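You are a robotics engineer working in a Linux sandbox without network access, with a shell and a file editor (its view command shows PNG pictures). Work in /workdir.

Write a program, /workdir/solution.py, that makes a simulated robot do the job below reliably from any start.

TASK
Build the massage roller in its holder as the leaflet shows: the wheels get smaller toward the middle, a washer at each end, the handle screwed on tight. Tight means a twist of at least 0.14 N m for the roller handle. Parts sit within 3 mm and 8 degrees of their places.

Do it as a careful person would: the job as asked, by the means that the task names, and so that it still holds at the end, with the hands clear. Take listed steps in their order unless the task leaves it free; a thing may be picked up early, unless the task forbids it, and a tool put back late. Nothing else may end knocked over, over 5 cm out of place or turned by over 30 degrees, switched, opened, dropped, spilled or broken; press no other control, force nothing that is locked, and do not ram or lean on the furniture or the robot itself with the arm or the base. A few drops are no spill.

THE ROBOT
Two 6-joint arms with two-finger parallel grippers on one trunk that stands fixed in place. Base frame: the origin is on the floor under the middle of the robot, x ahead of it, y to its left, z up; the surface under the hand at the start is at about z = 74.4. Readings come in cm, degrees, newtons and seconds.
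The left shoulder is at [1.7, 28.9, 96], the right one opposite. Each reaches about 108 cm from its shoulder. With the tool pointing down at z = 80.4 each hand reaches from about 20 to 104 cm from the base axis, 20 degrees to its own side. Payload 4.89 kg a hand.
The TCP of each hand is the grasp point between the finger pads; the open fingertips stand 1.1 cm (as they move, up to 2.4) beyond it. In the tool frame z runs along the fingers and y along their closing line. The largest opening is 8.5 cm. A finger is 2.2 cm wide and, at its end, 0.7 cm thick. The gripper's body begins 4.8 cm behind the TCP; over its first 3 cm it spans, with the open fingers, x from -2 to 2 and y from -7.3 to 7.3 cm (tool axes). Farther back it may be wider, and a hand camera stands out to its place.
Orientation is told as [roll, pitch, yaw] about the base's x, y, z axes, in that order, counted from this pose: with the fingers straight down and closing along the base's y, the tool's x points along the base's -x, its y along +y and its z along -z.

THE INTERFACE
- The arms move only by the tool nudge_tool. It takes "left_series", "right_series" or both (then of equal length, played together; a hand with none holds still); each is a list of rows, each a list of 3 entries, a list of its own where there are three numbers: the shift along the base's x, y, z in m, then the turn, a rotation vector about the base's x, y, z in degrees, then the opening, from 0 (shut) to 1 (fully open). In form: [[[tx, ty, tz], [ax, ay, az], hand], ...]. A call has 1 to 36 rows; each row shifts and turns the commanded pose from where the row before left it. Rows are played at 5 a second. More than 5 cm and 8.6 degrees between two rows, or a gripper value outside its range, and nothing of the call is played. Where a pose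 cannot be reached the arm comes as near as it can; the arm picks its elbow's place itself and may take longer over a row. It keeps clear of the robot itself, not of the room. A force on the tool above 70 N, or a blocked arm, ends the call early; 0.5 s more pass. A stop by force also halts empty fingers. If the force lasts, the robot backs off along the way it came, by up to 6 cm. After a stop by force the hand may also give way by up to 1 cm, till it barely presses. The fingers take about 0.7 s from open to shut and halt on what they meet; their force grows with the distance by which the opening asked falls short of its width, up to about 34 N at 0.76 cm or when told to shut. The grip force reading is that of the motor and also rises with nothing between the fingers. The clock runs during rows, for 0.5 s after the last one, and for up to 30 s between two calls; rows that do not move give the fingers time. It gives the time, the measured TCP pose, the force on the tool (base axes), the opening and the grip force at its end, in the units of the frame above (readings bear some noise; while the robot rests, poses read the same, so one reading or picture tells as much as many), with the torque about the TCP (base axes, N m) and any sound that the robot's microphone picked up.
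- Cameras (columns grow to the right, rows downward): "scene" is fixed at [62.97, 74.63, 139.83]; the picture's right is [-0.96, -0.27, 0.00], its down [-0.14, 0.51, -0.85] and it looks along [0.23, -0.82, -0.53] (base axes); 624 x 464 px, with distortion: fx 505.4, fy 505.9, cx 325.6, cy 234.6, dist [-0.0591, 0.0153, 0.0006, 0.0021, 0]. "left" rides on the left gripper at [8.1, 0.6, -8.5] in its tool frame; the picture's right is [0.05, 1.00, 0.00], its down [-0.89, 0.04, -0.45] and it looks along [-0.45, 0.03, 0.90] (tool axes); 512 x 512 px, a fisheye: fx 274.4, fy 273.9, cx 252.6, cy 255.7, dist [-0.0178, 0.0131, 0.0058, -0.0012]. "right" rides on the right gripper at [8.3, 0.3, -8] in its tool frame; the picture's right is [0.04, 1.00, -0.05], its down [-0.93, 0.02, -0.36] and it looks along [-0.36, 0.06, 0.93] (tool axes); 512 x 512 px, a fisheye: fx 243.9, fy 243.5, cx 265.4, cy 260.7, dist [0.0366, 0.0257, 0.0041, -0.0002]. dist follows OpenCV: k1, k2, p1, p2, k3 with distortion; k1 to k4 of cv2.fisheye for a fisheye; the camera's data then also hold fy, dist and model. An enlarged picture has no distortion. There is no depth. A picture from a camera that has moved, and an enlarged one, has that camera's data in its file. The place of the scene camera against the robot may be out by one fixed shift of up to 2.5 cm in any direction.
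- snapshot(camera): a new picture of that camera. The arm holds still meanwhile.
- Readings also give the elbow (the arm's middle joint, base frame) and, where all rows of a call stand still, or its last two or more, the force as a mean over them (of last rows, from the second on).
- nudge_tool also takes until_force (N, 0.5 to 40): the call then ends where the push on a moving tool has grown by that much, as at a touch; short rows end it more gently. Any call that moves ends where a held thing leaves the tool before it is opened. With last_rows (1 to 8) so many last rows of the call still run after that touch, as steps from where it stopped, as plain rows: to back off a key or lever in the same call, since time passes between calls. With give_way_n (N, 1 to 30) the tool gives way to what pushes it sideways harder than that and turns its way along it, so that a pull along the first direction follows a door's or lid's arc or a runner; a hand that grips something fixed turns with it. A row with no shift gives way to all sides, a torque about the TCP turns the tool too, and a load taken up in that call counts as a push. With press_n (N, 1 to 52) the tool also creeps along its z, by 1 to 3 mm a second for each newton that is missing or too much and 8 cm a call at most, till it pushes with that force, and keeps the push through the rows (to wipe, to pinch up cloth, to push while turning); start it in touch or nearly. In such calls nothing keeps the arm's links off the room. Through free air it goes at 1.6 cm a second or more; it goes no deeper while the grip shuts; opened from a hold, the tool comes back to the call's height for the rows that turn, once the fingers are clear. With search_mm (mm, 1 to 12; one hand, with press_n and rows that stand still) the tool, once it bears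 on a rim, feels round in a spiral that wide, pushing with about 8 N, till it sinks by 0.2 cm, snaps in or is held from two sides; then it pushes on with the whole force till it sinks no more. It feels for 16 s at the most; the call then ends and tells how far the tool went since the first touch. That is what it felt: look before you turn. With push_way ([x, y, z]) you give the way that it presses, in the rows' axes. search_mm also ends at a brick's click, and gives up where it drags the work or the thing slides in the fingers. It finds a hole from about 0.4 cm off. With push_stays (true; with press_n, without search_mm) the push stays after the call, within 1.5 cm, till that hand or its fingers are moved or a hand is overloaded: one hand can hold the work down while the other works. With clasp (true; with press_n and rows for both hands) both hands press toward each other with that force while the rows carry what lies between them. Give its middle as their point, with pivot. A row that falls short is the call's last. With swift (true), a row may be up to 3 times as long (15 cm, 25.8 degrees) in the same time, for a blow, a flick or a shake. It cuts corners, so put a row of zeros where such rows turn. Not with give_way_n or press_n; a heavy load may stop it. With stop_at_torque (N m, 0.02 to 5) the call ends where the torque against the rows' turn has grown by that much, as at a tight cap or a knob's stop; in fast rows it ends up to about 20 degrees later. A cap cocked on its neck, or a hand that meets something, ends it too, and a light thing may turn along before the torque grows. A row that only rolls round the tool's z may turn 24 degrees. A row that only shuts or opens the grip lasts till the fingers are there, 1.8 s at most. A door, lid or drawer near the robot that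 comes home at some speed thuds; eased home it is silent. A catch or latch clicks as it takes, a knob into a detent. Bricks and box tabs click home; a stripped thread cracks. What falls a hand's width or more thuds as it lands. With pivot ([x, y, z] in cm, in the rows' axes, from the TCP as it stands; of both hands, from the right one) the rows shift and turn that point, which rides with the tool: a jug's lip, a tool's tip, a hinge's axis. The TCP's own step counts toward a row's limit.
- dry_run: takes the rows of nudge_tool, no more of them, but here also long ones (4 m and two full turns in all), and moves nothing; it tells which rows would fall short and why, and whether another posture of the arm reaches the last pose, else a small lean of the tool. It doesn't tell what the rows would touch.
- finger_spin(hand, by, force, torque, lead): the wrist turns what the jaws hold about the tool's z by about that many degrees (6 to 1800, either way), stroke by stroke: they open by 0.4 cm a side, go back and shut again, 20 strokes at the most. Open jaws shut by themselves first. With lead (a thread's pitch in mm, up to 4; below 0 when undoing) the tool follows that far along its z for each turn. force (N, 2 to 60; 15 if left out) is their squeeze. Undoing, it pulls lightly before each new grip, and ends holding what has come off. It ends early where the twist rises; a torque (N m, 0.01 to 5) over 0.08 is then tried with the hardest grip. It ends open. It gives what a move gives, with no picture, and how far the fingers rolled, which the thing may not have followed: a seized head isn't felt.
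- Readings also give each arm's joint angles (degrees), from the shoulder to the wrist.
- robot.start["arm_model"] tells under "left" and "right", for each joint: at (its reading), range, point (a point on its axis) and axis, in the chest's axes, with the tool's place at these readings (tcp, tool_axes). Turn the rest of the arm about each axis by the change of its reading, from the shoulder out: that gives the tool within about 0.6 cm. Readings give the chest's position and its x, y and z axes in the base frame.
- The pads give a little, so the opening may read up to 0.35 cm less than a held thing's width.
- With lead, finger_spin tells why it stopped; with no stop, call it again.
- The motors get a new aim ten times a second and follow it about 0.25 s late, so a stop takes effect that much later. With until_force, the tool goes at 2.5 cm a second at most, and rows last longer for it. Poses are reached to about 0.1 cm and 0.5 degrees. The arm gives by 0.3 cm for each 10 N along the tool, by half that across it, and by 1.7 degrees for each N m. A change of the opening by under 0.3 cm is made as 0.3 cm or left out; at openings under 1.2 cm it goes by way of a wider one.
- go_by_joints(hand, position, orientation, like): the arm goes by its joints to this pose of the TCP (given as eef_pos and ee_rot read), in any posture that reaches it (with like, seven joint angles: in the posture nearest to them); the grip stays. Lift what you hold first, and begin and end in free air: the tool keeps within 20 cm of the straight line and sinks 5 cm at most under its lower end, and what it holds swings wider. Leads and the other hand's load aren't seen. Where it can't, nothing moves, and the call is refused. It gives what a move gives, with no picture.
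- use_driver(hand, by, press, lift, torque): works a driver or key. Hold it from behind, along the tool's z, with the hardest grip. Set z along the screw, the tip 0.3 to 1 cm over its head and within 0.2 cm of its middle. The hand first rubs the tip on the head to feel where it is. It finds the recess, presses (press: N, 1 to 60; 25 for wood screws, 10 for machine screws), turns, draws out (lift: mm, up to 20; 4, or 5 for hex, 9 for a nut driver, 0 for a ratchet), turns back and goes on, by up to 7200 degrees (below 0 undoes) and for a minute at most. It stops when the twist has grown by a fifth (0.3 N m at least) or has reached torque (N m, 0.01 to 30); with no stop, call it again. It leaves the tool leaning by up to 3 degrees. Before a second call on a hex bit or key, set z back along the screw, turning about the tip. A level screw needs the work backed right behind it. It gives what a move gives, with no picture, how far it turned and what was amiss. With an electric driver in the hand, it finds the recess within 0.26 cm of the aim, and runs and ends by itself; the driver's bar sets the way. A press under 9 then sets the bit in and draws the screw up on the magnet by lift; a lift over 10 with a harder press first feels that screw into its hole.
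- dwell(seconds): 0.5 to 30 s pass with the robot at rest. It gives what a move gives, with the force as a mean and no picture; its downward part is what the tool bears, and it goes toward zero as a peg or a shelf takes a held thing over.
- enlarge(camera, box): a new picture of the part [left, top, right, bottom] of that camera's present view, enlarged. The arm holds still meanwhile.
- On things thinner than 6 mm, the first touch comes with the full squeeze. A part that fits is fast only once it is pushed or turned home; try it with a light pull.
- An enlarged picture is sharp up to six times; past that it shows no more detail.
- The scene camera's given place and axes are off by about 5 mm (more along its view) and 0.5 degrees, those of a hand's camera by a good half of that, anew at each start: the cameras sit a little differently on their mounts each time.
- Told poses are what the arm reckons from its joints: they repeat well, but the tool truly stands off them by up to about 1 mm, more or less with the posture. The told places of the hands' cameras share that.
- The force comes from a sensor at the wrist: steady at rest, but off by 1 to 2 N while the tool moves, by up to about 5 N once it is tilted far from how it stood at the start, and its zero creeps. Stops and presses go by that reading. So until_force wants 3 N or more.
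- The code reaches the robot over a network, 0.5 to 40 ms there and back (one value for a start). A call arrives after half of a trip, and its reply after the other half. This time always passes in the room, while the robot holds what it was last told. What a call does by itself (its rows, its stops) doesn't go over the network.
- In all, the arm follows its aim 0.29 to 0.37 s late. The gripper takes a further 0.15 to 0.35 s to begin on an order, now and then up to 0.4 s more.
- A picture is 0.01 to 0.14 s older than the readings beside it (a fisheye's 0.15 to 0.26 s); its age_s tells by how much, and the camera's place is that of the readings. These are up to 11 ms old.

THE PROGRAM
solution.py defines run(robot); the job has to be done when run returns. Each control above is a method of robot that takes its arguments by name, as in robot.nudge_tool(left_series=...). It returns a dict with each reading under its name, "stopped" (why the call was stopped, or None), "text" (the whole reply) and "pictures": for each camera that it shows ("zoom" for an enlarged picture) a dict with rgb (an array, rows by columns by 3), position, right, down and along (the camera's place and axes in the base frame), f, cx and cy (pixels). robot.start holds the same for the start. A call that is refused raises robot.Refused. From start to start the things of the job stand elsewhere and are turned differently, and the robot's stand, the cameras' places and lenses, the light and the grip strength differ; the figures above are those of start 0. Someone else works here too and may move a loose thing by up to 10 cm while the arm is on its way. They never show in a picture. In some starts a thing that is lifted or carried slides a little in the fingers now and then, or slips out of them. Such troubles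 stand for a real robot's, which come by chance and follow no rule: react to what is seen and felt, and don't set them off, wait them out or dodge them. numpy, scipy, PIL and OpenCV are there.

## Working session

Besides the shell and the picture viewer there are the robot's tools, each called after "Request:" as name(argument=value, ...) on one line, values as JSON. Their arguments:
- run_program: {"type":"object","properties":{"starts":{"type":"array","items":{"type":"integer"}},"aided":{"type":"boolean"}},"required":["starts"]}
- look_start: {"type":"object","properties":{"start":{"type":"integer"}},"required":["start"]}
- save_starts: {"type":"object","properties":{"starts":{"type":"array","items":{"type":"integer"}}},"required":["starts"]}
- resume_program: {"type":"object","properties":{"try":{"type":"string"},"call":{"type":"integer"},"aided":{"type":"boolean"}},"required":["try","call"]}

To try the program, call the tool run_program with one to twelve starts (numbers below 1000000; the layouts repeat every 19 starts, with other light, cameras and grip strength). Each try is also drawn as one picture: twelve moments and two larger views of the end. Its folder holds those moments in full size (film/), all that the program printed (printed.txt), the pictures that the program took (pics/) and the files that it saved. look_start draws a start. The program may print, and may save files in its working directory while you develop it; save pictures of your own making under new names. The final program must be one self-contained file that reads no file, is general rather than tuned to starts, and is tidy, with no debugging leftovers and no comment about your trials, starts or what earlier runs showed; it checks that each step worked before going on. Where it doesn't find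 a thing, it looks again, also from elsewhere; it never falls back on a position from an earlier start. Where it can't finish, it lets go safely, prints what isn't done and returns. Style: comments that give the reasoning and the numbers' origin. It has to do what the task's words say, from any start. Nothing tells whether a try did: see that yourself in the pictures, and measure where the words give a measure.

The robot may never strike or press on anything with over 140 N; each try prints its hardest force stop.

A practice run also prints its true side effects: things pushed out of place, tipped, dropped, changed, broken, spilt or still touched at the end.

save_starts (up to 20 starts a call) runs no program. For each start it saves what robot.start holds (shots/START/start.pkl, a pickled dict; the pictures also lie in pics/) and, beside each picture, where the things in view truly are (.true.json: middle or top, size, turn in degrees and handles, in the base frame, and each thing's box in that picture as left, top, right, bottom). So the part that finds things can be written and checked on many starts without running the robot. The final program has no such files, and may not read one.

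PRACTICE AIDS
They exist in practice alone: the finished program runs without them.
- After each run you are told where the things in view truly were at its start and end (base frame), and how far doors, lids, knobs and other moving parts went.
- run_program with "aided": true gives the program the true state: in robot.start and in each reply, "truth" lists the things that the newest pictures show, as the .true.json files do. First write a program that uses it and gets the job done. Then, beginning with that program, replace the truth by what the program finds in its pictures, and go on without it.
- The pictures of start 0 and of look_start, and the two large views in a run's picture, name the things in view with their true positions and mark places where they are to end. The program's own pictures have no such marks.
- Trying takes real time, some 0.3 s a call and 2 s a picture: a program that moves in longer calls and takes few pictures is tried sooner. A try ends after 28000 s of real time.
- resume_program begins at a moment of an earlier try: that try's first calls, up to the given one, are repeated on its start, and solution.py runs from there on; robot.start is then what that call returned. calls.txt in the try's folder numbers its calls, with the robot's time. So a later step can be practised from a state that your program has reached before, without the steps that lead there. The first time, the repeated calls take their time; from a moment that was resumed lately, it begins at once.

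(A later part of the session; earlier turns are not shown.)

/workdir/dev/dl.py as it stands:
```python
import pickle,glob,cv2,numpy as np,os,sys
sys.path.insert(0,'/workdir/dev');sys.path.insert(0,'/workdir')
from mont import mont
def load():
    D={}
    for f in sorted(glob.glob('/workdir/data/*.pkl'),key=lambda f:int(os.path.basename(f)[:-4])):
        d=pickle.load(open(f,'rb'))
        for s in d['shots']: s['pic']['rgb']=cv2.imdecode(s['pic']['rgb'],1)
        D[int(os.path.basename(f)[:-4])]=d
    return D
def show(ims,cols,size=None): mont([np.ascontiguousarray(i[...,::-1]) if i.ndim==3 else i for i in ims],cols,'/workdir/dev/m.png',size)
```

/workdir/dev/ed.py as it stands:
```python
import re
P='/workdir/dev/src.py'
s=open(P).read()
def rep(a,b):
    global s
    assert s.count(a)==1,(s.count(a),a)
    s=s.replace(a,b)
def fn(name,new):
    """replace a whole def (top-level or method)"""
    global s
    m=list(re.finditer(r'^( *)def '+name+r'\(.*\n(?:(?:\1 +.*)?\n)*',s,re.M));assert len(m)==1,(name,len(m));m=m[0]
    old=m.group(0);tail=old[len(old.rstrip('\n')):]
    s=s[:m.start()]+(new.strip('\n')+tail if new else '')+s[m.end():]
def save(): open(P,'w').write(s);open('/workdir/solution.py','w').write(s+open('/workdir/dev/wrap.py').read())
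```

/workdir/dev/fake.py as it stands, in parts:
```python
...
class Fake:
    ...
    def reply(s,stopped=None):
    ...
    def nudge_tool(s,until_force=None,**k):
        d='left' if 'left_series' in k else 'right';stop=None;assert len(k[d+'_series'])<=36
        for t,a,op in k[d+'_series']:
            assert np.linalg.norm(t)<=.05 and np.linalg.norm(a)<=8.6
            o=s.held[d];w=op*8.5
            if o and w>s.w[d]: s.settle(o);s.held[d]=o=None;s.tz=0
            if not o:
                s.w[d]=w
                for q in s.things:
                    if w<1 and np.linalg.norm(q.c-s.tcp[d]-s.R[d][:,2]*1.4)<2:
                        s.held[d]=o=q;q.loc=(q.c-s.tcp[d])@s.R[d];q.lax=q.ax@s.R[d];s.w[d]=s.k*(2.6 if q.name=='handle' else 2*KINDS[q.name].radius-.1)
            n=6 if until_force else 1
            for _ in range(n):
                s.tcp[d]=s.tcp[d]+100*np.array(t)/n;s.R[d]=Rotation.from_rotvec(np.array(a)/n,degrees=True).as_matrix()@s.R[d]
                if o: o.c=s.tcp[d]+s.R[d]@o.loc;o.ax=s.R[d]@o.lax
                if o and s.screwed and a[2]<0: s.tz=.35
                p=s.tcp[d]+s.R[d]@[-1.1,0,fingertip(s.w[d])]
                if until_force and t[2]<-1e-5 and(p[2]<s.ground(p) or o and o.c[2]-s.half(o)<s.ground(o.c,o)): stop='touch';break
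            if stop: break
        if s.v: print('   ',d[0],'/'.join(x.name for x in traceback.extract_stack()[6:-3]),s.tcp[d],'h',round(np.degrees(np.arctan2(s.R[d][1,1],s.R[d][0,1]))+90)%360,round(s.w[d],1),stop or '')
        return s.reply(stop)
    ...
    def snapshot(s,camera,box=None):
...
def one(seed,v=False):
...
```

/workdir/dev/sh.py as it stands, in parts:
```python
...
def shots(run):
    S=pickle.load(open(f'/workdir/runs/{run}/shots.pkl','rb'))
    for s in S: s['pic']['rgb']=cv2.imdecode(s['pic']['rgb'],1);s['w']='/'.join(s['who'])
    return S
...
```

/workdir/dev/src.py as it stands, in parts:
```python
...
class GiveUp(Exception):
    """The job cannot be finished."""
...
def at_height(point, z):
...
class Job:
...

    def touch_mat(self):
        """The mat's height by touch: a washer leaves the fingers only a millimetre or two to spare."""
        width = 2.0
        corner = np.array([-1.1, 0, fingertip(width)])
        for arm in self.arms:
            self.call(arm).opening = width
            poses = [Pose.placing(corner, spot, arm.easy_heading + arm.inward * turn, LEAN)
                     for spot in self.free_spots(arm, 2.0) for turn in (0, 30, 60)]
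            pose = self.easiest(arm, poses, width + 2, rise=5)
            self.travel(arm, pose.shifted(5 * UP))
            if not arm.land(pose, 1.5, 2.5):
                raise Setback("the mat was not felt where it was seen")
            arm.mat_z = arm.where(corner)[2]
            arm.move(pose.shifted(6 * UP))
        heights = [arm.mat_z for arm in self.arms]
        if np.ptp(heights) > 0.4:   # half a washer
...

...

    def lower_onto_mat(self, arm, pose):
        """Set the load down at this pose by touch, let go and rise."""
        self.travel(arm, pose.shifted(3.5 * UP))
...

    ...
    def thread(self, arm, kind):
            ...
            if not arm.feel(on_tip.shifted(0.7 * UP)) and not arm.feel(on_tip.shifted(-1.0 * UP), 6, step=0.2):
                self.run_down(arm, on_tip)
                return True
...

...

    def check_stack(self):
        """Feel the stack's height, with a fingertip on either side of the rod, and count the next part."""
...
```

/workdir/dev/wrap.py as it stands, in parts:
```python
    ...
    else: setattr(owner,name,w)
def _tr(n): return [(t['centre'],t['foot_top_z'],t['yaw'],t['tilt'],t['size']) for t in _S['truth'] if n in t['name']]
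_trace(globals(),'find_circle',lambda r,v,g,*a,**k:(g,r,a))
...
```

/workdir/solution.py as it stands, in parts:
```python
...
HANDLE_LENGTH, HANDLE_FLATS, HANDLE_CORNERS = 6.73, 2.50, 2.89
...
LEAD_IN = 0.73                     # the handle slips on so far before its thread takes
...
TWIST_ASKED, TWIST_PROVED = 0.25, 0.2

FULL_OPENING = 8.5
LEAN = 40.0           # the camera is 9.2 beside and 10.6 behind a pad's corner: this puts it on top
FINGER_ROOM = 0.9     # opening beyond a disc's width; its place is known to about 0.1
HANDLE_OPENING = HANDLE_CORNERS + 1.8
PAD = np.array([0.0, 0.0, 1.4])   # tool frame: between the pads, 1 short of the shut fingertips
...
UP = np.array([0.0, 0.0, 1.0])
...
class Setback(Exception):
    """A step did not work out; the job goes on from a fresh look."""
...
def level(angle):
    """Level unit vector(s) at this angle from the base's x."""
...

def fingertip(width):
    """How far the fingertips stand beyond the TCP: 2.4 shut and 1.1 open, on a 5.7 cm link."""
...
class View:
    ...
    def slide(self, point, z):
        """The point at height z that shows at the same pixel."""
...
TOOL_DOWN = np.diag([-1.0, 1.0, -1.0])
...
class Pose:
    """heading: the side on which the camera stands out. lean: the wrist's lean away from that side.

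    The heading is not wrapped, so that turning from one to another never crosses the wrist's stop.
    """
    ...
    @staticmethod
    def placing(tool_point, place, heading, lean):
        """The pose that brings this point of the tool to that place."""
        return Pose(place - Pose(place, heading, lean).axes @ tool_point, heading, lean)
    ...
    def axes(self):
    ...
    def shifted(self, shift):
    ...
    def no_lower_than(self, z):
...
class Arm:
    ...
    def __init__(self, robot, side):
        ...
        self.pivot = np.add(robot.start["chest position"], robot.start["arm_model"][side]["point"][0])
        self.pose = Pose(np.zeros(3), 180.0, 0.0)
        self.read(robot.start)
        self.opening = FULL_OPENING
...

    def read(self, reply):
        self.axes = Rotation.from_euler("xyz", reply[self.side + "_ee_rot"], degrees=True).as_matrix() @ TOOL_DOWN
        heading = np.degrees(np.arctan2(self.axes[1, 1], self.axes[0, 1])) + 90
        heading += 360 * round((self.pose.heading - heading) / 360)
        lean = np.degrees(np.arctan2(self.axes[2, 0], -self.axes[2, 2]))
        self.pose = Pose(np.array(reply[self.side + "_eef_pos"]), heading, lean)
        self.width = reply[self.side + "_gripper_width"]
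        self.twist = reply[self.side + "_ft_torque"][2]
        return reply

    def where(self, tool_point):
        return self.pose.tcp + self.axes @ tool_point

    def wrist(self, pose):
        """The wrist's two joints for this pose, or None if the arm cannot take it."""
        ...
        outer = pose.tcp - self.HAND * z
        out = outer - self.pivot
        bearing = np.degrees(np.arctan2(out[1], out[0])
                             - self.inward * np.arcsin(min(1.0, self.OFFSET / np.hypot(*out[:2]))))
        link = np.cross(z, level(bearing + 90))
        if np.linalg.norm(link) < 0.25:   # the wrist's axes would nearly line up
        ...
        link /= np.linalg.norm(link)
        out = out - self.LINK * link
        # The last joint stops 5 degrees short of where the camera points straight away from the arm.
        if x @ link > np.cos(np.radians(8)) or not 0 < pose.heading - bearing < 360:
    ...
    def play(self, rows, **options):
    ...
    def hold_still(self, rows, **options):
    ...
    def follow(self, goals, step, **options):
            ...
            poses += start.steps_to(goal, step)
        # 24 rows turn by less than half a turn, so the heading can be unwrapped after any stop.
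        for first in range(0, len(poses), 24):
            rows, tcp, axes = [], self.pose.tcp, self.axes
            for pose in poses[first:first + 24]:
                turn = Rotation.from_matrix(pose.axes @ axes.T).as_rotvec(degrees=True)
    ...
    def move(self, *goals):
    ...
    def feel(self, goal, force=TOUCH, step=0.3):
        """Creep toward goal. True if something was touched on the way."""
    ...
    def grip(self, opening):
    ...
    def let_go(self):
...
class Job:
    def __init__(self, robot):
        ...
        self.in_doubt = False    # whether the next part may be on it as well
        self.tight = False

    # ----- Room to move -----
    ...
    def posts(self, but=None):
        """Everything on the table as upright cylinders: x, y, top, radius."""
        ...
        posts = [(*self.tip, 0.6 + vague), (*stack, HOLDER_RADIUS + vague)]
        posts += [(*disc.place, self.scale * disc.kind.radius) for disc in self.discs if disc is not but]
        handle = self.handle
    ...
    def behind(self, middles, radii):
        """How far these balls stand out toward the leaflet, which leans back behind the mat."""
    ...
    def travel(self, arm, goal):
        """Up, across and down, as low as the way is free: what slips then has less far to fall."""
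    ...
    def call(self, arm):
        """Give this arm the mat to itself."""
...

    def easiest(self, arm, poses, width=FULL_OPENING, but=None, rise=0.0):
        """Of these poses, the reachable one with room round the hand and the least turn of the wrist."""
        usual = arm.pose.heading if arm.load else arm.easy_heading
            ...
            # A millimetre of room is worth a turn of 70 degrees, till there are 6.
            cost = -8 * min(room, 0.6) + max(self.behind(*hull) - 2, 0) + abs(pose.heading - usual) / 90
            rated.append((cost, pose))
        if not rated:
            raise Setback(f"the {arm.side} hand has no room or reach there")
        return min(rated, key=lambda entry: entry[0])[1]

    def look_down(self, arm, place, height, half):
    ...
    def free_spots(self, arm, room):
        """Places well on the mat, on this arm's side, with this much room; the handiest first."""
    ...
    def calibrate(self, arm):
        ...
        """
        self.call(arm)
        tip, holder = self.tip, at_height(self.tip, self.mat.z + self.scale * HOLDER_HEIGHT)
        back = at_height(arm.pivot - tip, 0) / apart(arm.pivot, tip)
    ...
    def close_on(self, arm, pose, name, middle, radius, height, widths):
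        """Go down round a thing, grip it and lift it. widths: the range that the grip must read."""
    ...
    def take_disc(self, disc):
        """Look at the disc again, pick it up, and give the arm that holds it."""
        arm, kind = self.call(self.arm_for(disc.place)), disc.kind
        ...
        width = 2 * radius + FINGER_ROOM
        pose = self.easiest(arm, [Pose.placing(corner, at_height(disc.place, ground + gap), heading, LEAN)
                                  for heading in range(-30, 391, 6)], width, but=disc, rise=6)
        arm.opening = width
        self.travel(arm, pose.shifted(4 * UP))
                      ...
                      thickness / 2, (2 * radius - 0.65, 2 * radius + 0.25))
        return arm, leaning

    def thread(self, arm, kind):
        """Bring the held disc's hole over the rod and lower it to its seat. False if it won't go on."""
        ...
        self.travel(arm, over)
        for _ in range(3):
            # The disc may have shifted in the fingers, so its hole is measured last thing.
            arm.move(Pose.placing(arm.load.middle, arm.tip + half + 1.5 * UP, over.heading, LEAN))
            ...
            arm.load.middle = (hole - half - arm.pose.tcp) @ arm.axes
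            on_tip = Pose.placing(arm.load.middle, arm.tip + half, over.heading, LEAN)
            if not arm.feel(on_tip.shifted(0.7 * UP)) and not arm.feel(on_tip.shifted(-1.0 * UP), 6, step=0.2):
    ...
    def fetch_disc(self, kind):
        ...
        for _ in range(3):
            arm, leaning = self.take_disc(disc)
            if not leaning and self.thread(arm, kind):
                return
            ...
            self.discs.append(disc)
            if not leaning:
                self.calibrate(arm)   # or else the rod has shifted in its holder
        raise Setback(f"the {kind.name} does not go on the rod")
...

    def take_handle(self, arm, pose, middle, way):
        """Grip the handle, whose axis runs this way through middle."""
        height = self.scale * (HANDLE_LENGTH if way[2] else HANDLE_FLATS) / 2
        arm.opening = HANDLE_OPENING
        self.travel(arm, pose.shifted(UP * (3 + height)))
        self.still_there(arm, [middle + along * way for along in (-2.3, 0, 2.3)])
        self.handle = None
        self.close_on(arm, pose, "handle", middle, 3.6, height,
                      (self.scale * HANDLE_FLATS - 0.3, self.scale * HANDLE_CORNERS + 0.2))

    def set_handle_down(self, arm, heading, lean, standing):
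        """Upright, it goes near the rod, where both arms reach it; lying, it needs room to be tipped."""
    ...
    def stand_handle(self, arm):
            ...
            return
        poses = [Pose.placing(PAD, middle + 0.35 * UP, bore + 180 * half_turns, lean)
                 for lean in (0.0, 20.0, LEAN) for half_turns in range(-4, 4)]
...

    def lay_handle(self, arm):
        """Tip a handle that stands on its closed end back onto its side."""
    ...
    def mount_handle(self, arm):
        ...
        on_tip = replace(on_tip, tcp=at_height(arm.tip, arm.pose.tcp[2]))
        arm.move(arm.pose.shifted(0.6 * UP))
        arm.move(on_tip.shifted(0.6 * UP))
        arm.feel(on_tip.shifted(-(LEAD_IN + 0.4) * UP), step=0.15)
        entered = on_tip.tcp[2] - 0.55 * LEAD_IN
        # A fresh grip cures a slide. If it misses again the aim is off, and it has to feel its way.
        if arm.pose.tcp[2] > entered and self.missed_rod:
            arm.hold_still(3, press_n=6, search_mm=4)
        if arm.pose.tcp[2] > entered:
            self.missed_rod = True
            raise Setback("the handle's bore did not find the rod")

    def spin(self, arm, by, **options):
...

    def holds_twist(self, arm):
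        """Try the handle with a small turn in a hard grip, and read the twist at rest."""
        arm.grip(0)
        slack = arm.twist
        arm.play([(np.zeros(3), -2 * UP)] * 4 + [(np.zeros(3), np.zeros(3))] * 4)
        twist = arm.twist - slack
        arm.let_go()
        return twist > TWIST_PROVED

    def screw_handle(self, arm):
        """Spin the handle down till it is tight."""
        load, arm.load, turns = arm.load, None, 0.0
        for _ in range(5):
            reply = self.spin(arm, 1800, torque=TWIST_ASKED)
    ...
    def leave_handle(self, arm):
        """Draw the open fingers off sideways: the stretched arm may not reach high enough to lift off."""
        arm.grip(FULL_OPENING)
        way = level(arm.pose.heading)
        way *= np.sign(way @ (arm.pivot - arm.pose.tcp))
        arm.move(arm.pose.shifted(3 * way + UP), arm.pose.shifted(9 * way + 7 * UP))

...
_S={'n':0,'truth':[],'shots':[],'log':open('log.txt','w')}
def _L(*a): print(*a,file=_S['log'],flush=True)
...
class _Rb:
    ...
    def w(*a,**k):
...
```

```bash
cd /workdir/dev
cat > t3.py <<'E'
from fake import *
import fake
f=Job.easiest
def tv(j,arm,poses,*a,**k):
    try: return f(j,arm,poses,*a,**k)
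    except Setback:
        print(arm.side,[x.name for x in traceback.extract_stack()[-4:-1]],len(poses),poses[0],'tip',j.tip,j.handle,j.threaded,file=sys.stderr)
        raise GiveUp('x')
Job.easiest=tv
for s in map(int,sys.argv[1:]): one(s)
E
python t3.py 63 98 103 112
```

```text
right ['persist', 'add_handle', 'lay_handle'] 6 Pose(tcp=array([ 91.4, -18.7,  79.1]), heading=58.961953715434824, lean=70.0) tip [81.   4.2 95.8] Handle(place=array([ 92.1, -17.6,  80.8]), length=3.5, width=2.9, axis=0.0, corner=28.961953715434824) 10
right ['persist', 'add_handle', 'lay_handle'] 6 Pose(tcp=array([ 89.7, -19.6,  80.3]), heading=52.37675172340762, lean=70.0) tip [78.6  5.8 96.5] Handle(place=array([ 90.5, -18.6,  81.9]), length=3.5, width=2.9, axis=0.0, corner=22.376751723407622) 10
right ['persist', 'add_handle', 'stand_handle'] 48 Pose(tcp=array([ 97.6, -12.2,  76.3]), heading=-256.4340362197389, lean=0.0) tip [79.4  4.4 96.3] Handle(place=array([ 97.6, -12.2,  75.3]), length=7, width=2.9, axis=112.5659637802611, corner=20.810248812019076) 10
right ['persist', 'add_handle', 'lay_handle'] 6 Pose(tcp=array([ 89.7, -24.8,  80.7]), heading=58.81441803757119, lean=70.0) tip [80.8 -4.9 97.3] Handle(place=array([ 90.4, -23.6,  82.4]), length=3.5, width=2.9, axis=0.0, corner=28.814418037571187) 10
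```

Request:
run_program(starts=[1,2,5,11,15,18], aided=true)

```text
start 1: the program ran to its end; ended at 753 s after 395 calls; force stops 0; side effects: none; picture: runs/013_start1/film.png
truly, at the start (base frame, cm): end washer middle [92.1, 16.5, 75.9], turned -162.0 degrees; large toothed wheel middle [70.3, 17.9, 76.2], turned -144.0 degrees; large smooth wheel middle [75.5, -16.0, 76.2], turned 8.0 degrees; small toothed wheel middle [67.9, -10.7, 76.2], turned -129.0 degrees; small smooth wheel middle [67.7, 9.8, 76.2], turned 142.0 degrees; small smooth wheel middle [72.7, -23.5, 76.2], turned -167.0 degrees; small toothed wheel middle [80.9, 18.3, 76.2], turned -48.0 degrees; large smooth wheel middle [78.6, 8.1, 76.2], turned -67.0 degrees; large toothed wheel middle [67.2, -21.3, 76.2], turned -122.0 degrees; end washer middle [89.4, -19.3, 75.2], turned 76.0 degrees; roller handle middle [80.0, -24.2, 76.8], turned 152.0 degrees; roller axle middle [79.7, -5.9, 86.2], turned -97.0 degrees
truly, at the end (base frame, cm): end washer middle [79.7, -5.8, 94.7], turned -151.0 degrees; large toothed wheel middle [79.7, -5.8, 93.6], turned -161.0 degrees; large smooth wheel middle [79.7, -5.8, 85.2], turned 11.0 degrees; small toothed wheel middle [79.7, -5.9, 86.6], turned -129.0 degrees; small smooth wheel middle [79.7, -5.8, 89.4], turned 143.0 degrees; small smooth wheel middle [79.7, -5.8, 88.0], turned -158.0 degrees; small toothed wheel middle [79.7, -5.8, 90.8], turned -58.0 degrees; large smooth wheel middle [79.7, -5.8, 92.2], turned -67.0 degrees; large toothed wheel middle [79.7, -5.8, 83.9], turned -130.0 degrees; end washer middle [79.7, -5.9, 82.8], turned 171.0 degrees; roller handle middle [79.7, -5.9, 98.5], turned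 29.0 degrees
Trying again: the large toothed wheel slipped out of the fingers.
Trying again: the large toothed wheel is not on the rod.
Trying again: the washer slipped out of the fingers.
Trying again: the washer is not on the rod.
The roller is built and its handle is tight.

start 2: the program ran to its end; ended at 742 s after 351 calls; force stops 0; side effects: none; picture: runs/013_start2/film.png
truly, at the start (base frame, cm): end washer middle [90.0, 21.4, 73.5], turned -91.0 degrees; large toothed wheel middle [82.4, 16.4, 74.6], turned 94.0 degrees; large smooth wheel middle [75.8, -8.3, 74.6], turned 20.0 degrees; small toothed wheel middle [66.4, -16.3, 74.6], turned -10.0 degrees; small smooth wheel middle [67.6, 11.8, 74.6], turned -38.0 degrees; small smooth wheel middle [76.3, 25.7, 74.6], turned 82.0 degrees; small toothed wheel middle [79.6, -24.2, 74.6], turned 83.0 degrees; large smooth wheel middle [70.3, 22.7, 74.6], turned 61.0 degrees; large toothed wheel middle [69.1, -25.0, 74.6], turned 99.0 degrees; end washer middle [85.8, -12.2, 74.3], turned -161.0 degrees; roller handle middle [89.0, -20.7, 75.1], turned 3.0 degrees; roller axle middle [79.1, -0.2, 84.5], turned -89.0 degrees; roller work board middle [76.3, -0.2, 75.2], turned -89.0 degrees
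truly, at the end (base frame, cm): end washer middle [79.1, -0.2, 93.1], turned -90.0 degrees; large toothed wheel middle [79.1, -0.2, 82.2], turned 97.0 degrees; large smooth wheel middle [79.1, -0.2, 90.6], turned 19.0 degrees; small toothed wheel middle [79.1, -0.2, 85.0], turned -11.0 degrees; small smooth wheel middle [79.1, -0.2, 86.4], turned -38.0 degrees; small smooth wheel middle [79.1, -0.1, 87.8], turned 82.0 degrees; small toothed wheel middle [79.1, -0.2, 89.2], turned 82.0 degrees; large smooth wheel middle [79.1, -0.2, 83.6], turned 63.0 degrees; large toothed wheel middle [79.1, -0.2, 92.0], turned 98.0 degrees; end washer middle [79.1, -0.2, 81.2], turned -162.0 degrees; roller handle middle [79.1, -0.2, 96.9], turned -98.0 degrees
The roller is built and its handle is tight.

start 5: the program ran to its end; ended at 825 s after 399 calls; force stops 0; side effects: none; picture: runs/013_start5/film.png
truly, at the start (base frame, cm): end washer middle [89.0, 21.4, 74.4], turned 10.0 degrees; large toothed wheel middle [67.8, 26.4, 74.7], turned 111.0 degrees; large smooth wheel middle [86.3, -7.1, 74.7], turned 155.0 degrees; small toothed wheel middle [69.5, -5.5, 74.7], turned 79.0 degrees; small smooth wheel middle [66.3, 12.4, 74.7], turned 38.0 degrees; small smooth wheel middle [84.4, -14.4, 74.7], turned 59.0 degrees; small toothed wheel middle [75.3, 27.8, 74.7], turned 58.0 degrees; large smooth wheel middle [70.3, -17.7, 74.7], turned -78.0 degrees; large toothed wheel middle [77.2, 19.8, 74.7], turned -12.0 degrees; end washer middle [96.4, -5.2, 73.6], turned -47.0 degrees; roller handle middle [92.1, -17.6, 75.3], turned -4.0 degrees; roller axle middle [81.0, 4.2, 85.1], turned -84.0 degrees
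truly, at the end (base frame, cm): end washer middle [81.0, 4.2, 94.0], turned 12.0 degrees; large toothed wheel middle [81.0, 4.2, 82.7], turned 111.0 degrees; large smooth wheel middle [81.0, 4.2, 91.4], turned 150.0 degrees; small toothed wheel middle [81.0, 4.2, 85.6], turned 80.0 degrees; small smooth wheel middle [81.0, 4.2, 88.5], turned 39.0 degrees; small smooth wheel middle [81.0, 4.2, 87.1], turned 67.0 degrees; small toothed wheel middle [81.0, 4.2, 90.0], turned 67.0 degrees; large smooth wheel middle [81.0, 4.2, 84.2], turned -69.0 degrees; large toothed wheel middle [81.0, 4.2, 92.9], turned -10.0 degrees; end washer middle [81.0, 4.2, 81.6], turned -33.0 degrees; roller handle middle [81.0, 4.2, 98.0], turned -8.0 degrees
Trying again: the large smooth wheel is no longer under the hand.
Trying again: the handle's bore did not find the rod.
Trying again: the handle's bore did not find the rod.
The roller is built and its handle is tight.

start 11: the program ran to its end; ended at 716 s after 377 calls; force stops 0; side effects: none; picture: runs/013_start11/film.png
truly, at the start (base frame, cm): end washer middle [81.3, 13.3, 75.7], turned -84.0 degrees; large toothed wheel middle [64.5, 27.6, 76.0], turned -108.0 degrees; large smooth wheel middle [63.9, -16.5, 75.7], turned -160.0 degrees; small toothed wheel middle [67.8, -10.2, 76.0], turned -25.0 degrees; small smooth wheel middle [73.6, 12.8, 76.0], turned 174.0 degrees; small smooth wheel middle [80.5, -17.6, 76.0], turned 22.0 degrees; small toothed wheel middle [74.0, 28.3, 76.0], turned -31.0 degrees; large smooth wheel middle [76.6, -5.2, 76.0], turned -105.0 degrees; large toothed wheel middle [78.2, 21.2, 76.0], turned 163.0 degrees; end washer middle [89.3, -8.1, 75.7], turned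 164.0 degrees; roller handle middle [90.5, -18.6, 76.5], turned 55.0 degrees; roller axle middle [78.6, 5.8, 86.1], turned -84.0 degrees
truly, at the end (base frame, cm): end washer middle [78.6, 5.8, 94.8], turned -81.0 degrees; large toothed wheel middle [78.6, 5.8, 83.8], turned -114.0 degrees; large smooth wheel middle [78.6, 5.8, 92.3], turned -160.0 degrees; small toothed wheel middle [78.6, 5.8, 86.6], turned -25.0 degrees; small smooth wheel middle [78.6, 5.8, 89.4], turned 174.0 degrees; small smooth wheel middle [78.5, 5.8, 88.0], turned 20.0 degrees; small toothed wheel middle [78.6, 5.8, 90.8], turned -25.0 degrees; large smooth wheel middle [78.6, 5.8, 85.2], turned -110.0 degrees; large toothed wheel middle [78.6, 5.8, 93.7], turned 163.0 degrees; end washer middle [78.5, 5.8, 82.7], turned 152.0 degrees; roller handle middle [78.6, 5.8, 98.7], turned -46.0 degrees; roller axle middle [78.6, 5.8, 86.1], turned -87.0 degrees; roller work board middle [75.8, 5.5, 76.6], turned -84.0 degrees; massage roller leaflet middle [102.9, 33.2, 87.8], turned -98.0 degrees
Trying again: the rod was not seen from enough sides.
Stopped: no free way for the left arm.
The roller is built and its handle is tight.

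start 15: the program ran to its end; ended at 810 s after 425 calls; force stops 0; side effects: none; picture: runs/013_start15/film.png
truly, at the start (base frame, cm): end washer middle [89.9, 7.9, 75.4], turned 134.0 degrees; large toothed wheel middle [69.3, -25.7, 76.0], turned -164.0 degrees; large smooth wheel middle [80.3, -13.0, 76.0], turned 162.0 degrees; small toothed wheel middle [70.2, -16.8, 76.0], turned 41.0 degrees; small smooth wheel middle [66.8, 12.7, 76.0], turned 101.0 degrees; small smooth wheel middle [79.1, -23.2, 76.0], turned -165.0 degrees; small toothed wheel middle [78.0, 19.0, 76.0], turned -90.0 degrees; large smooth wheel middle [75.4, 13.9, 76.0], turned 8.0 degrees; large toothed wheel middle [68.0, 21.1, 76.0], turned -23.0 degrees; end washer middle [91.7, -13.7, 75.0], turned 56.0 degrees; roller handle middle [92.1, -27.5, 76.3], turned 3.0 degrees; roller axle middle [79.6, -2.4, 85.9], turned -87.0 degrees
truly, at the end (base frame, cm): end washer middle [79.6, -2.4, 94.4], turned 137.0 degrees; large toothed wheel middle [79.6, -2.4, 93.3], turned -159.0 degrees; large smooth wheel middle [79.6, -2.4, 91.9], turned 157.0 degrees; small toothed wheel middle [79.6, -2.4, 90.5], turned 44.0 degrees; small smooth wheel middle [79.6, -2.4, 87.7], turned 114.0 degrees; small smooth wheel middle [79.6, -2.4, 89.1], turned -157.0 degrees; small toothed wheel middle [79.6, -2.4, 86.4], turned -86.0 degrees; large smooth wheel middle [79.6, -2.4, 85.0], turned -22.0 degrees; large toothed wheel middle [79.6, -2.4, 83.6], turned -24.0 degrees; end washer middle [79.6, -2.3, 82.5], turned 57.0 degrees; roller handle middle [79.6, -2.4, 98.2], turned 162.0 degrees
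Trying again: the large toothed wheel is no longer under the hand.
Trying again: the large smooth wheel slipped out of the fingers.
Trying again: the large smooth wheel is not on the rod.
The roller is built and its handle is tight.

start 18: the program ran to its end; ended at 796 s after 407 calls; force stops 0; side effects: none; picture: runs/013_start18/film.png
truly, at the start (base frame, cm): end washer middle [87.5, 23.0, 75.6], turned 77.0 degrees; large toothed wheel middle [69.5, -11.0, 75.9], turned -94.0 degrees; large smooth wheel middle [65.6, 32.0, 75.9], turned 129.0 degrees; small toothed wheel middle [76.7, -14.8, 75.9], turned -71.0 degrees; small smooth wheel middle [71.7, 22.9, 75.9], turned 20.0 degrees; small smooth wheel middle [67.8, -5.5, 75.9], turned 1.0 degrees; small toothed wheel middle [82.8, 33.0, 75.9], turned 96.0 degrees; large smooth wheel middle [77.3, 25.5, 75.9], turned 115.0 degrees; large toothed wheel middle [79.0, -7.6, 75.9], turned 89.0 degrees; end washer middle [91.5, 4.0, 75.3], turned -103.0 degrees; roller handle middle [86.0, -10.6, 76.5], turned 20.0 degrees; roller axle middle [79.7, 11.0, 86.5], turned -86.0 degrees
truly, at the end (base frame, cm): end washer middle [79.7, 11.1, 95.7], turned 76.0 degrees; large toothed wheel middle [79.7, 11.0, 84.1], turned -95.0 degrees; large smooth wheel middle [79.7, 11.1, 85.6], turned 128.0 degrees; small toothed wheel middle [79.7, 11.0, 91.5], turned -70.0 degrees; small smooth wheel middle [79.7, 11.1, 88.5], turned 6.0 degrees; small smooth wheel middle [79.7, 11.0, 90.0], turned 1.0 degrees; small toothed wheel middle [79.7, 11.0, 87.1], turned 97.0 degrees; large smooth wheel middle [79.7, 11.0, 93.0], turned 109.0 degrees; large toothed wheel middle [79.7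, 11.0, 94.5], turned 109.0 degrees; end washer middle [79.7, 11.0, 82.9], turned -112.0 degrees; roller handle middle [79.7, 11.0, 99.8], turned 136.0 degrees
Trying again: the small toothed wheel slipped out of the fingers.
Trying again: the large smooth wheel slipped out of the fingers.
Trying again: the large smooth wheel is not on the rod.
The roller is built and its handle is tight.
```

```bash
cd /workdir && cat > dev/lg.sh <<'E'
#!/bin/bash
# lg.sh : compact log filter
sed -e 's/array//g;s/[(),]//g;s/  */ /g' -e "s/'//g" -e 's/add_handle\///;s/add_disc\///;s/fetch_disc\///' -e 's/\([0-9]\.[0-9][0-9]\)[0-9]*/\1/g' | cut -c1-${1:-160}
E
chmod +x dev/lg.sh; grep -E 'mount_handle(/feel)? |>> see_h|calibrate \(' runs/013_start5/log.txt | dev/lg.sh 260; tail -7 runs/013_start11/log.txt | dev/lg.sh; grep -B12 '!! calib' runs/013_start11/log.txt | grep -v look | dev/lg.sh; for s in 1 2 5 11 15 18; do grep -B1 '>> land' runs/013_start$s/log.txt | tr '\n' ' ' | sed 's/--/\n/g' | sed -E 's/.*(run_down|check_stack|lower_onto|touch_mat).*land \((.).*, (.*)\).*/\1 \2\3/' | sed 's/run_down //;s/check_stack /c/;s/lower_onto /m/;s/touch_mat /t/' | tr '\n' ' '; grep -E 'holds_twist [lr]|rolled' runs/013_start$s/log.txt | sed -E 's/.*rolled: ([0-9]*).*/\1/;s/.*(Tz [^ ]*).*/\1/' | tr '\n' ' '; echo; done; grep -h 'left the tool' runs/013*/log.txt | dev/lg.sh 150
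```

```text
 >> calibrate right err [-0.08 0.08 0.11] [ 0.28 0.12 -0.15] tip [81.01 4.17 95.84] matz 74.02 scale 1.01 [[81.0 4.2 85.1] [74.4 95.8] -84.0 0 [2.5 2.9 21.4]]
 >> calibrate left err [-0.11 0.08 -0.3 ] [ 0.04 -0.02 -0.02] tip [80.98 4.18 95.9 ] matz 73.91 scale 1.01 [[81.0 4.2 85.1] [74.4 95.8] -84.0 0 [2.5 2.9 21.4]]
 >> see_handle Handleplace=[ 92.17 -17.6 75.29] length=7.15 width=2.97 axis=164.87 corner=8.19 [[92.1 -17.6 75.3] [74.0 76.5] -4.0 90 [2.5 2.9 6.8]]
 >> see_handle Handleplace=[71.16 -8.67 80.74] length=3.68 width=3.25 axis=9.72 corner=9.95 [[71.3 -8.7 77.4] [74.0 80.8] -80.0 0 [2.5 2.9 6.8]]
321 547.9 mount_handle/feel l [81.03 3.47 99.89] [-0.2 -0.1 10.1] F [-0.4 0.7 0.2] Tz 0.01 w 2.52 TOUCH 
324 551.9 mount_handle/feel l [81.0 4.22 99.87] [0.3 -0.2 10.2] F [-0.5 0.2 0.4] Tz -0.01 w 2.52 TOUCH 
 >> see_handle Handleplace=[69.29 13.14 80.74] length=3.68 width=3.26 axis=9.46 corner=9.93 [[69.3 13.2 77.4] [74.0 80.8] -80.0 0 [2.5 2.9 6.8]]
353 604.6 mount_handle/feel l [81.04 3.51 99.92] [0.2 -0.3 9.9] F [0.6 0.2 0.6] Tz -0.01 w 2.52 TOUCH 
356 608.4 mount_handle/feel l [81.01 4.21 99.91] [0.1 -0.1 10.0] F [0.0 0.5 0.8] Tz 0.0 w 2.52 TOUCH 
357 625.6 mount_handle l [81.04 4.06 99.91] [0.2 -0.1 9.1] F [-0.4 1.4 5.6] Tz -0.01 w 2.52 [the left tool went since the first touch: [0.02 -0.11 0.0]]
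 >> see_handle Handleplace=[69.19 13.15 80.74] length=3.67 width=3.27 axis=9.46 corner=9.53 [[69.2 13.2 77.4] [74.0 80.8] -80.0 0 [2.5 2.9 6.8]]
386 678.8 mount_handle/feel l [81.12 3.42 99.87] [-0.4 0.0 9.4] F [0.0 0.2 1.0] Tz -0.01 w 2.52 TOUCH 
389 683.2 mount_handle/feel l [80.96 4.11 99.31] [0.3 0.0 9.4] F [0.1 0.7 0.2] Tz 0.0 w 2.52 TOUCH 
373 710.5 screw_handle/holds_twist l [78.64 5.73 99.38] [0.1 1.3 -91.5] F [-0.1 0.3 0.0] Tz 0.7 w 2.72 
374 712.0 screw_handle/holds_twist/let_go/grip l [78.67 5.64 99.38] [0.1 1.3 -93.0] F [-0.1 -0.2 -0.3] Tz -0.01 w 4.28 
375 713.6 screw_handle/leave_handle/grip l [78.67 5.64 99.38] [0.1 1.3 -93.0] F [-0.2 0.0 -0.2] Tz -0.01 w 8.52 
376 715.0 screw_handle/leave_handle/move l [79.12 14.7 106.44] [0.1 1.2 -93.0] F [-0.1 -0.6 0.1] Tz -0.01 w 8.52 
 >> add_handle None 10
377 715.9 withdraw/clear_hands/move l [79.12 14.67 106.41] [0.1 1.3 -93.0] F [0.1 -0.5 -0.2] Tz -0.01 w 8.52 
 >> clear_hands None 10
 >> find_circle [78.95 5.75 78.75] [78.62 5.44 78.75] 2.56 3.13 4
 >> find_circle [78.62 5.44 96.63] None 0.23 0.34 0.8
48 79.5 calibrate/travel/move l [75.64 14.09 105.32] [-0.1 5.0 94.8] F [0.6 -0.6 0.2] Tz 0.02 w 2.0 
 >> find_circle [78.95 5.75 78.75] [78.92 5.47 78.75] 2.56 3.13 4
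 >> find_circle [78.92 5.47 96.63] [78.88 5.42 96.63] 0.23 0.34 0.8
51 83.3 calibrate/travel/move l [80.51 3.53 103.23] [0.3 55.0 125.4] F [1.6 -2.3 1.0] Tz 0.1 w 2.0 
 >> find_circle [78.95 5.75 78.75] [78.87 5.87 78.75] 2.56 3.13 4
 >> find_circle [78.87 5.87 96.63] [78.87 5.8 96.63] 0.23 0.34 0.8
 !! calibrate Setbackthe rod was not seen from enough sides
tT0.38 tT0.31 mT0.02 F-0.53 cT-0.09 F-0.51 cT-0.08 F-0.53 cT-0.09 T-0.08 T-0.07 T0.04 T0.04 T0.08 cT-1.49 T0.0 cT-0.82 T0.08 mT0.03980 305 Tz 0.45 
tT-1.26 tT-1.26 F-0.52 cT-0.09 F-0.53 cT0.02 T-0.09 T-0.08 T0.03 T-0.03 T-0.09 T-0.07 T-0.12 mT-0.01 T-0.05 mT0.05 mT-0.01980 461 Tz 0.42 
tT-1.25 tT-1.13 F-0.54 cT0.03 F-0.51 cT-0.12 F-0.46 cT0.03 T-0.03 T0.1 T-0.14 T-0.17 T0.05 T-0.14 T-0.21 mT0.01 mT-0.05 mT-0.061080 638 Tz 0.54 
tT0.18 tT0.17 F-0.47 cT-0.06 F-0.46 cT0.05 F-0.42 cT-0.05 T-0.03 T-0.05 T0.03 T0.02 mT0.09 T-0.04 T0.08 T0.04 mT-0.0 mT-0.021080 310 Tz 0.7 
tT0.22 tT0.22 F-0.59 cT0.08 F-0.52 cT-0.09 cT-1.3 F-0.51 cT-0.07 T-0.06 T-0.09 T0.09 T0.07 T0.05 T0.08 mT-0.02 T-0.03 mT0.34 mT-0.02 mT-0.06980 202 Tz 0.62 
tT0.01 tT-0.04 mT0.17 F-0.48 cT-0.05 F-0.47 cT-0.05 F-0.55 cT0.13 T0.11 T0.11 T-0.04 T-0.0 cT-1.49 T0.18 T-0.01 T0.14 mT-0.02 mT-0.031070 486 Tz 0.52 
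255 431.7 thread/travel/move l [76.71 1.07 98.77] [0.0 39.9 134.5] F [0.2 1.2 -0.4] Tz -0.06 w 2.44 STOP stopped in row 9 left hand: the held thing le
306 509.9 thread/travel/move l [80.59 -2.57 100.74] [-0.3 40.2 134.5] F [0.0 0.5 -0.7] Tz 0.01 w 0.0 STOP stopped in row 10 left hand: the held thing 
134 221.2 thread/travel/move l [79.03 0.03 101.57] [0.0 40.2 104.6] F [-0.7 3.5 -0.4] Tz -0.02 w 0.0 STOP stopped in row 10 left hand: the held thing 
218 383.1 take_disc/close_on/move r [76.19 -15.46 81.71] [-0.2 40.1 -138.3] F [1.0 0.1 -0.7] Tz 0.01 w 2.92 STOP stopped in row 2 right hand: the held
257 442.1 thread/travel/move l [76.91 25.99 90.99] [-0.2 40.2 131.7] F [-1.2 0.7 -1.1] Tz 0.06 w 2.2 STOP stopped in row 4 left hand: the held thing l
```

```bash
cd /workdir/dev && cat > slips.py <<'E'
from sh import *
from src import *
import glob,os,re
np.set_printoptions(precision=1,suppress=True,linewidth=200,legacy='1.25')
for run in sorted(sum((glob.glob('/workdir/runs/'+a+'*') for a in sys.argv[1:]),[])):
    L=[l for l in open(run+'/log.txt') if 'left the tool' in l]
    if not L: continue
    S=pickle.load(open(run+'/shots.pkl','rb'));ax=[t for s in S for t in s['truth'] if 'axle' in t['name']]
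    if not ax: continue
    ax=ax[0];o=at_height(ax['centre'],ax['foot_top_z'][0]-.4)
    for l in L:
        n=int(l.split()[0]);p=np.array(eval(re.findall(r'\[.*?\]',l)[0]))
        old=[t for s in S if s['n']<n for t in s['truth']]
        new={(t['name'],tuple(t['centre']),t['tilt']) for s in [s for s in S if s['n']>n][:2] for t in s['truth'] if ('roller' not in t['name'] or 'handle' in t['name']) and not any(q['name']==t['name'] and np.abs(np.subtract(q['centre'],t['centre'])).max()<.25 for q in old)}
        print(run[14:],n,l.split()[2][-24:],'tcp',p-o,[(a[:12],b-o,c) for a,b,c in new])
E
python slips.py 013
```

```text
013_start1 255 _disc/thread/travel/move tcp [-3.   7.  23.3] [('large toothe', array([-4.5, 12.1,  0.7]), 0)]
013_start1 306 _disc/thread/travel/move tcp [ 0.9  3.3 25.2] [('end washer', array([3.3, 6.8, 0.4]), 0)]
013_start15 134 _disc/thread/travel/move tcp [-0.6  2.4 26.3] [('large smooth', array([-1.8,  6.5,  0.7]), 0)]
013_start18 218 /take_disc/close_on/move tcp [ -3.5 -26.5   6.5] []
013_start18 257 _disc/thread/travel/move tcp [-2.8 15.  15.8] []
```

```bash
cd /workdir/dev && python - <<'E'
from ed import *
fn('read','''
    def read(self, reply):
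        tcp = np.array(reply[self.side + "_eef_pos"])
        self.axes = Rotation.from_euler("xyz", reply[self.side + "_ee_rot"], degrees=True).as_matrix() @ TOOL_DOWN
        heading = np.degrees(np.arctan2(self.axes[1, 1], self.axes[0, 1])) + 90
        bearing = self.bearing(tcp - self.HAND * self.axes[:, 2])
        lean = np.degrees(np.arctan2(self.axes[2, 0], -self.axes[2, 2]))
        self.pose = Pose(tcp, bearing + (heading - bearing) % 360, lean)
        self.width = reply[self.side + "_gripper_width"]
        self.twist = reply[self.side + "_ft_torque"][2]
        return reply
''')
rep("        self.pose = Pose(np.zeros(3), 180.0, 0.0)\n","")
rep('''    def wrist(self, pose):''','''    def bearing(self, wrist):
        """The direction of the arm's plane with the wrist at this place."""
        x, y, _ = wrist - self.pivot
        return np.degrees(np.arctan2(y, x) - self.inward * np.arcsin(min(1.0, self.OFFSET / np.hypot(x, y))))

    def wrist(self, pose):''')
rep('''        out = outer - self.pivot
        bearing = np.degrees(np.arctan2(out[1], out[0])
                             - self.inward * np.arcsin(min(1.0, self.OFFSET / np.hypot(*out[:2]))))
''','''        bearing = self.bearing(outer)
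''')
rep("        out = out - self.LINK * link\n","        out = outer - self.LINK * link - self.pivot\n")
rep('''        # 24 rows turn by less than half a turn, so the heading can be unwrapped after any stop.
        for first in range(0, len(poses), 24):''','''        for first in range(0, len(poses), ROWS_PER_CALL):''')
rep("poses[first:first + 24]","poses[first:first + ROWS_PER_CALL]")
rep("FULL_OPENING = 8.5\n","ROWS_PER_CALL = 36\nFULL_OPENING = 8.5\n")
rep("    The heading is not wrapped, so that turning from one to another never crosses the wrist's stop.","    Headings run through one turn from the arm's bearing, where the wrist has its stop.")
fn('holds_twist','''
    def holds_twist(self, arm):
        """Try the handle in a hard grip, degree by degree, and read the twist at rest."""
        arm.grip(0)
        slack, twist = arm.twist, 0.0
        for _ in range(12):
            arm.play([(np.zeros(3), -1.2 * UP)])   # a degree adds up to 0.1 N m
            twist = arm.twist - slack
            if twist > TWIST_PROVED:
                break
        arm.let_go()
        return twist > TWIST_PROVED
''')
rep('''def fingertip(width):''','''def hops(rings):
    """Level offsets for finding a hole, nearest first: the rod's chamfer catches from about 1 mm."""
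    return [np.zeros(3)] + [0.13 * ring * level(60 * k / ring) for ring in range(1, rings + 1) for k in range(6 * ring)]


def fingertip(width):''')
rep('''        for _ in range(3):
            # The disc may have shifted''','''        for hop in hops(1):
            # The disc may have shifted''')
rep("on_tip = Pose.placing(arm.load.middle, arm.tip + half, over.heading, LEAN)","on_tip = Pose.placing(arm.load.middle, arm.tip + half + hop, over.heading, LEAN)")
rep('''        arm.move(arm.pose.shifted(0.6 * UP))
        arm.move(on_tip.shifted(0.6 * UP))
        arm.feel(on_tip.shifted(-(LEAD_IN + 0.4) * UP), step=0.15)
        entered = on_tip.tcp[2] - 0.55 * LEAD_IN
        # A fresh grip cures a slide. If it misses again the aim is off, and it has to feel its way.
        if arm.pose.tcp[2] > entered and self.missed_rod:
            arm.hold_still(3, press_n=6, search_mm=4)
        if arm.pose.tcp[2] > entered:
            self.missed_rod = True
            raise Setback("the handle's bore did not find the rod")
''','''        # The wrist must turn about the rod, so after a slide a fresh grip is better than a wide search.
        for hop in hops(2 if self.missed_rod else 1):
            above = on_tip.shifted(hop + 0.4 * UP)
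            arm.move(arm.pose.no_lower_than(above.tcp[2]), above)
            arm.feel(on_tip.shifted(hop - (LEAD_IN + 0.5) * UP), 7, step=0.15)
            if arm.pose.tcp[2] < on_tip.tcp[2] - 0.55 * LEAD_IN:
                return
        self.missed_rod = True
        raise Setback("the handle's bore did not find the rod")
''')
rep('''        self.call(arm)
        tip, holder = self.tip,''','''        self.call(arm).opening = FULL_OPENING
        tip, holder = self.tip,''')
rep('''        posts += [(*disc.place,''','''        if self.handle_on:
            posts.append((*(self.tip + UP * (HANDLE_LENGTH - LEAD_IN)), 1.5))
        posts += [(*disc.place,''')
rep("        self.tight = False\n","        self.handle_on = False\n        self.tight = False\n")
rep('''        arm.grip(FULL_OPENING)
        way =''','''        self.handle_on = True
        arm.grip(FULL_OPENING)
        way =''')
rep("arm.pose.shifted(9 * way + 7 * UP))","arm.pose.shifted(14 * way + 7 * UP))")
# leans for discs
rep('''        pose = self.easiest(arm, [Pose.placing(corner, at_height(disc.place, ground + gap), heading, LEAN)
                                  for heading in range(-30, 391, 6)], width, but=disc, rise=6)
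''','''        poses = [Pose.placing(corner, at_height(disc.place, ground + gap), heading, lean)
                 for heading in range(-30, 391, 6) for lean in (LEAN, 55.0, 65.0, 20.0)]
        pose = self.easiest(arm, poses, width, but=disc, rise=6)
''')
rep("        return arm, leaning\n","        return arm, not leaning and pose.lean == LEAN\n")
rep('''            arm, leaning = self.take_disc(disc)
            if not leaning and self.thread(arm, kind):''','''            arm, ready = self.take_disc(disc)
            if ready and self.thread(arm, kind):''')
rep("            if not leaning:\n                self.calibrate","            if ready:\n                self.calibrate")
rep('''"""Look at the disc again, pick it up, and give the arm that holds it."""''','''"""Look at the disc again and pick it up. Gives the arm, and whether the grip is fit for threading."""''')
rep('''            cost = -8 * min(room, 0.6) + max(self.behind(*hull) - 2, 0) + abs(pose.heading - usual) / 90
''','''            turns = abs(pose.heading - usual) / 90 + 2 * (pose.lean != LEAN)
            cost = turns - 8 * min(room, 0.6) + max(self.behind(*hull) - 2, 0)
''')
# handle by its ends
rep('''    def take_handle(self, arm, pose, middle, way):
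        """Grip the handle, whose axis runs this way through middle."""''','''    def take_handle(self, arm, pose, middle, way, by_ends=False):
        """Grip the handle, whose axis runs this way through middle."""''')
rep('''        arm.opening = HANDLE_OPENING
        self.travel(arm, pose.shifted(UP * (3 + height)))''','''        narrow, wide = (HANDLE_LENGTH, HANDLE_LENGTH) if by_ends else (HANDLE_FLATS, HANDLE_CORNERS)
        arm.opening = FULL_OPENING if by_ends else HANDLE_OPENING
        self.travel(arm, pose.shifted(UP * (3 + height)))''')
rep('''        self.close_on(arm, pose, "handle", middle, 3.6, height,
                      (self.scale * HANDLE_FLATS - 0.3, self.scale * HANDLE_CORNERS + 0.2))''','''        self.close_on(arm, pose, "handle", middle, 3.6, height, (self.scale * narrow - 0.3, self.scale * wide + 0.3))''')
rep('''heading, lean)
                 for spot in self.free_spots(arm, 11 if standing else 18)[:12]]''','''(heading + turn) % 360, lean)
                 for spot in self.free_spots(arm, 11 if standing else 18)[:12] for turn in turns]''')
rep("def set_handle_down(self, arm, heading, lean, standing):","def set_handle_down(self, arm, heading, lean, standing, turns=(0,)):")
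a=s_=None
import ed
i=ed.s.index("        poses = [Pose.placing(PAD, middle + 0.35 * UP, bore + 180");j=ed.s.index("    def lay_handle")
ed.s=ed.s[:i]+'''        # Far out, only a hand that points away from the robot reaches it, if need be by its ends.
        # A little askew does as well where the wrist's stop is in the way: the fingers square it up.
        for by_ends in (False, True):
            poses = [Pose.placing(PAD, middle + 0.35 * UP, heading, lean)
                     for lean in (0.0, 20.0, 45.0) for heading in bore % 180 + np.arange(90 * by_ends - 180, 400, 180)]
            poses = [replace(pose, heading=pose.heading + slack) for pose in poses
                     for slack in ([0] if arm.wrist(pose) is not None else [-10, 10])]
            poses = self.rated(arm, poses, FULL_OPENING if by_ends else HANDLE_OPENING, but=handle, rise=5)
            if poses:
                self.take_handle(arm, poses[0], middle, level(bore), by_ends)
                heading = arm.inward_heading + 180 + poses[0].heading - bore
                self.set_handle_down(arm, heading, poses[0].lean, standing=False, turns=(0, -30, 30))
                return
        raise Setback("the handle is out of reach")

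'''+ed.s[j:]
rep('''    def easiest(self, arm, poses, width=FULL_OPENING, but=None, rise=0.0):
        """Of these poses, the reachable one with room round the hand and the least turn of the wrist."""''','''    def rated(self, arm, poses, width=FULL_OPENING, but=None, rise=0.0):
        """The poses that can be reached from rise above, best first: much room, little turning."""''')
rep('''        if not rated:
            raise Setback(f"the {arm.side} hand has no room or reach there")
        return min(rated, key=lambda entry: entry[0])[1]
''','''        return [pose for _, pose in sorted(rated, key=lambda entry: entry[0])]

    def easiest(self, arm, poses, *args, **options):
        poses = self.rated(arm, poses, *args, **options)
        if not poses:
            raise Setback(f"the {arm.side} hand has no room or reach there")
        return poses[0]
''')
save()
f=open('fake.py').read()
f=f.replace("s.w[d]=s.k*(2.6 if q.name","s.w[d]=s.k*((6.7 if abs(q.lax[1])>.7 else 2.6) if q.name")
open('fake.py','w').write(f)
E
cat > drop.py <<'E'

# dev: let some parts fall near the rod
import random as _r
_th=Job.thread
def _drop(j,arm,kind):
    rng=_S.setdefault('rng',_r.Random(int(j.tip[1]*100)));done=_S.setdefault('dropped',set())
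    if j.threaded not in done:
        done.add(j.threaded)
        way=at_height(arm.pose.tcp-j.tip,0);way/=np.linalg.norm(way);d=rng.uniform(.3,5)
        j.travel(arm,j.easiest(arm,[Pose.placing(arm.load.middle,arm.tip+4.5*UP+d*way,h,LEAN) for h in range(-15,376,10)],arm.width))
        arm.let_go();arm.hold_still(10)
        old=_S['truth'];arm.snapshot();o=at_height(j.tip,j.mat.z)
        _L('DROP',j.threaded,kind.name,round(d,1),way[:2],[((t['centre']-o).round(1),t['tilt']) for t in _S['truth'] if kind.name in t['name'] and not any(q['centre']==t['centre'] for q in old)])
        j.in_doubt=True
        raise Setback('dropped')
    return _th(j,arm,kind)
Job.thread=_drop
import builtins as _b
_P=[]
def print(*a,**k):
    if k: _b.print(*a,**k)
    elif not a[0].startswith('Trying'): _b.print(a[0][:60])
    else: _L('PRINT',*a)
E
export OMP_NUM_THREADS=1; python fake.py 90 130; cat drop.py >> ../solution.py
```

```text
(98, 'Trying again: the right hand has no room or reach there. x3', 423)
(112, 'Trying again: the right hand has no room or reach there. x2', 389)
32 runs 0 fail; calls [304. 333. 423.] cpu 2.0741126537323
```

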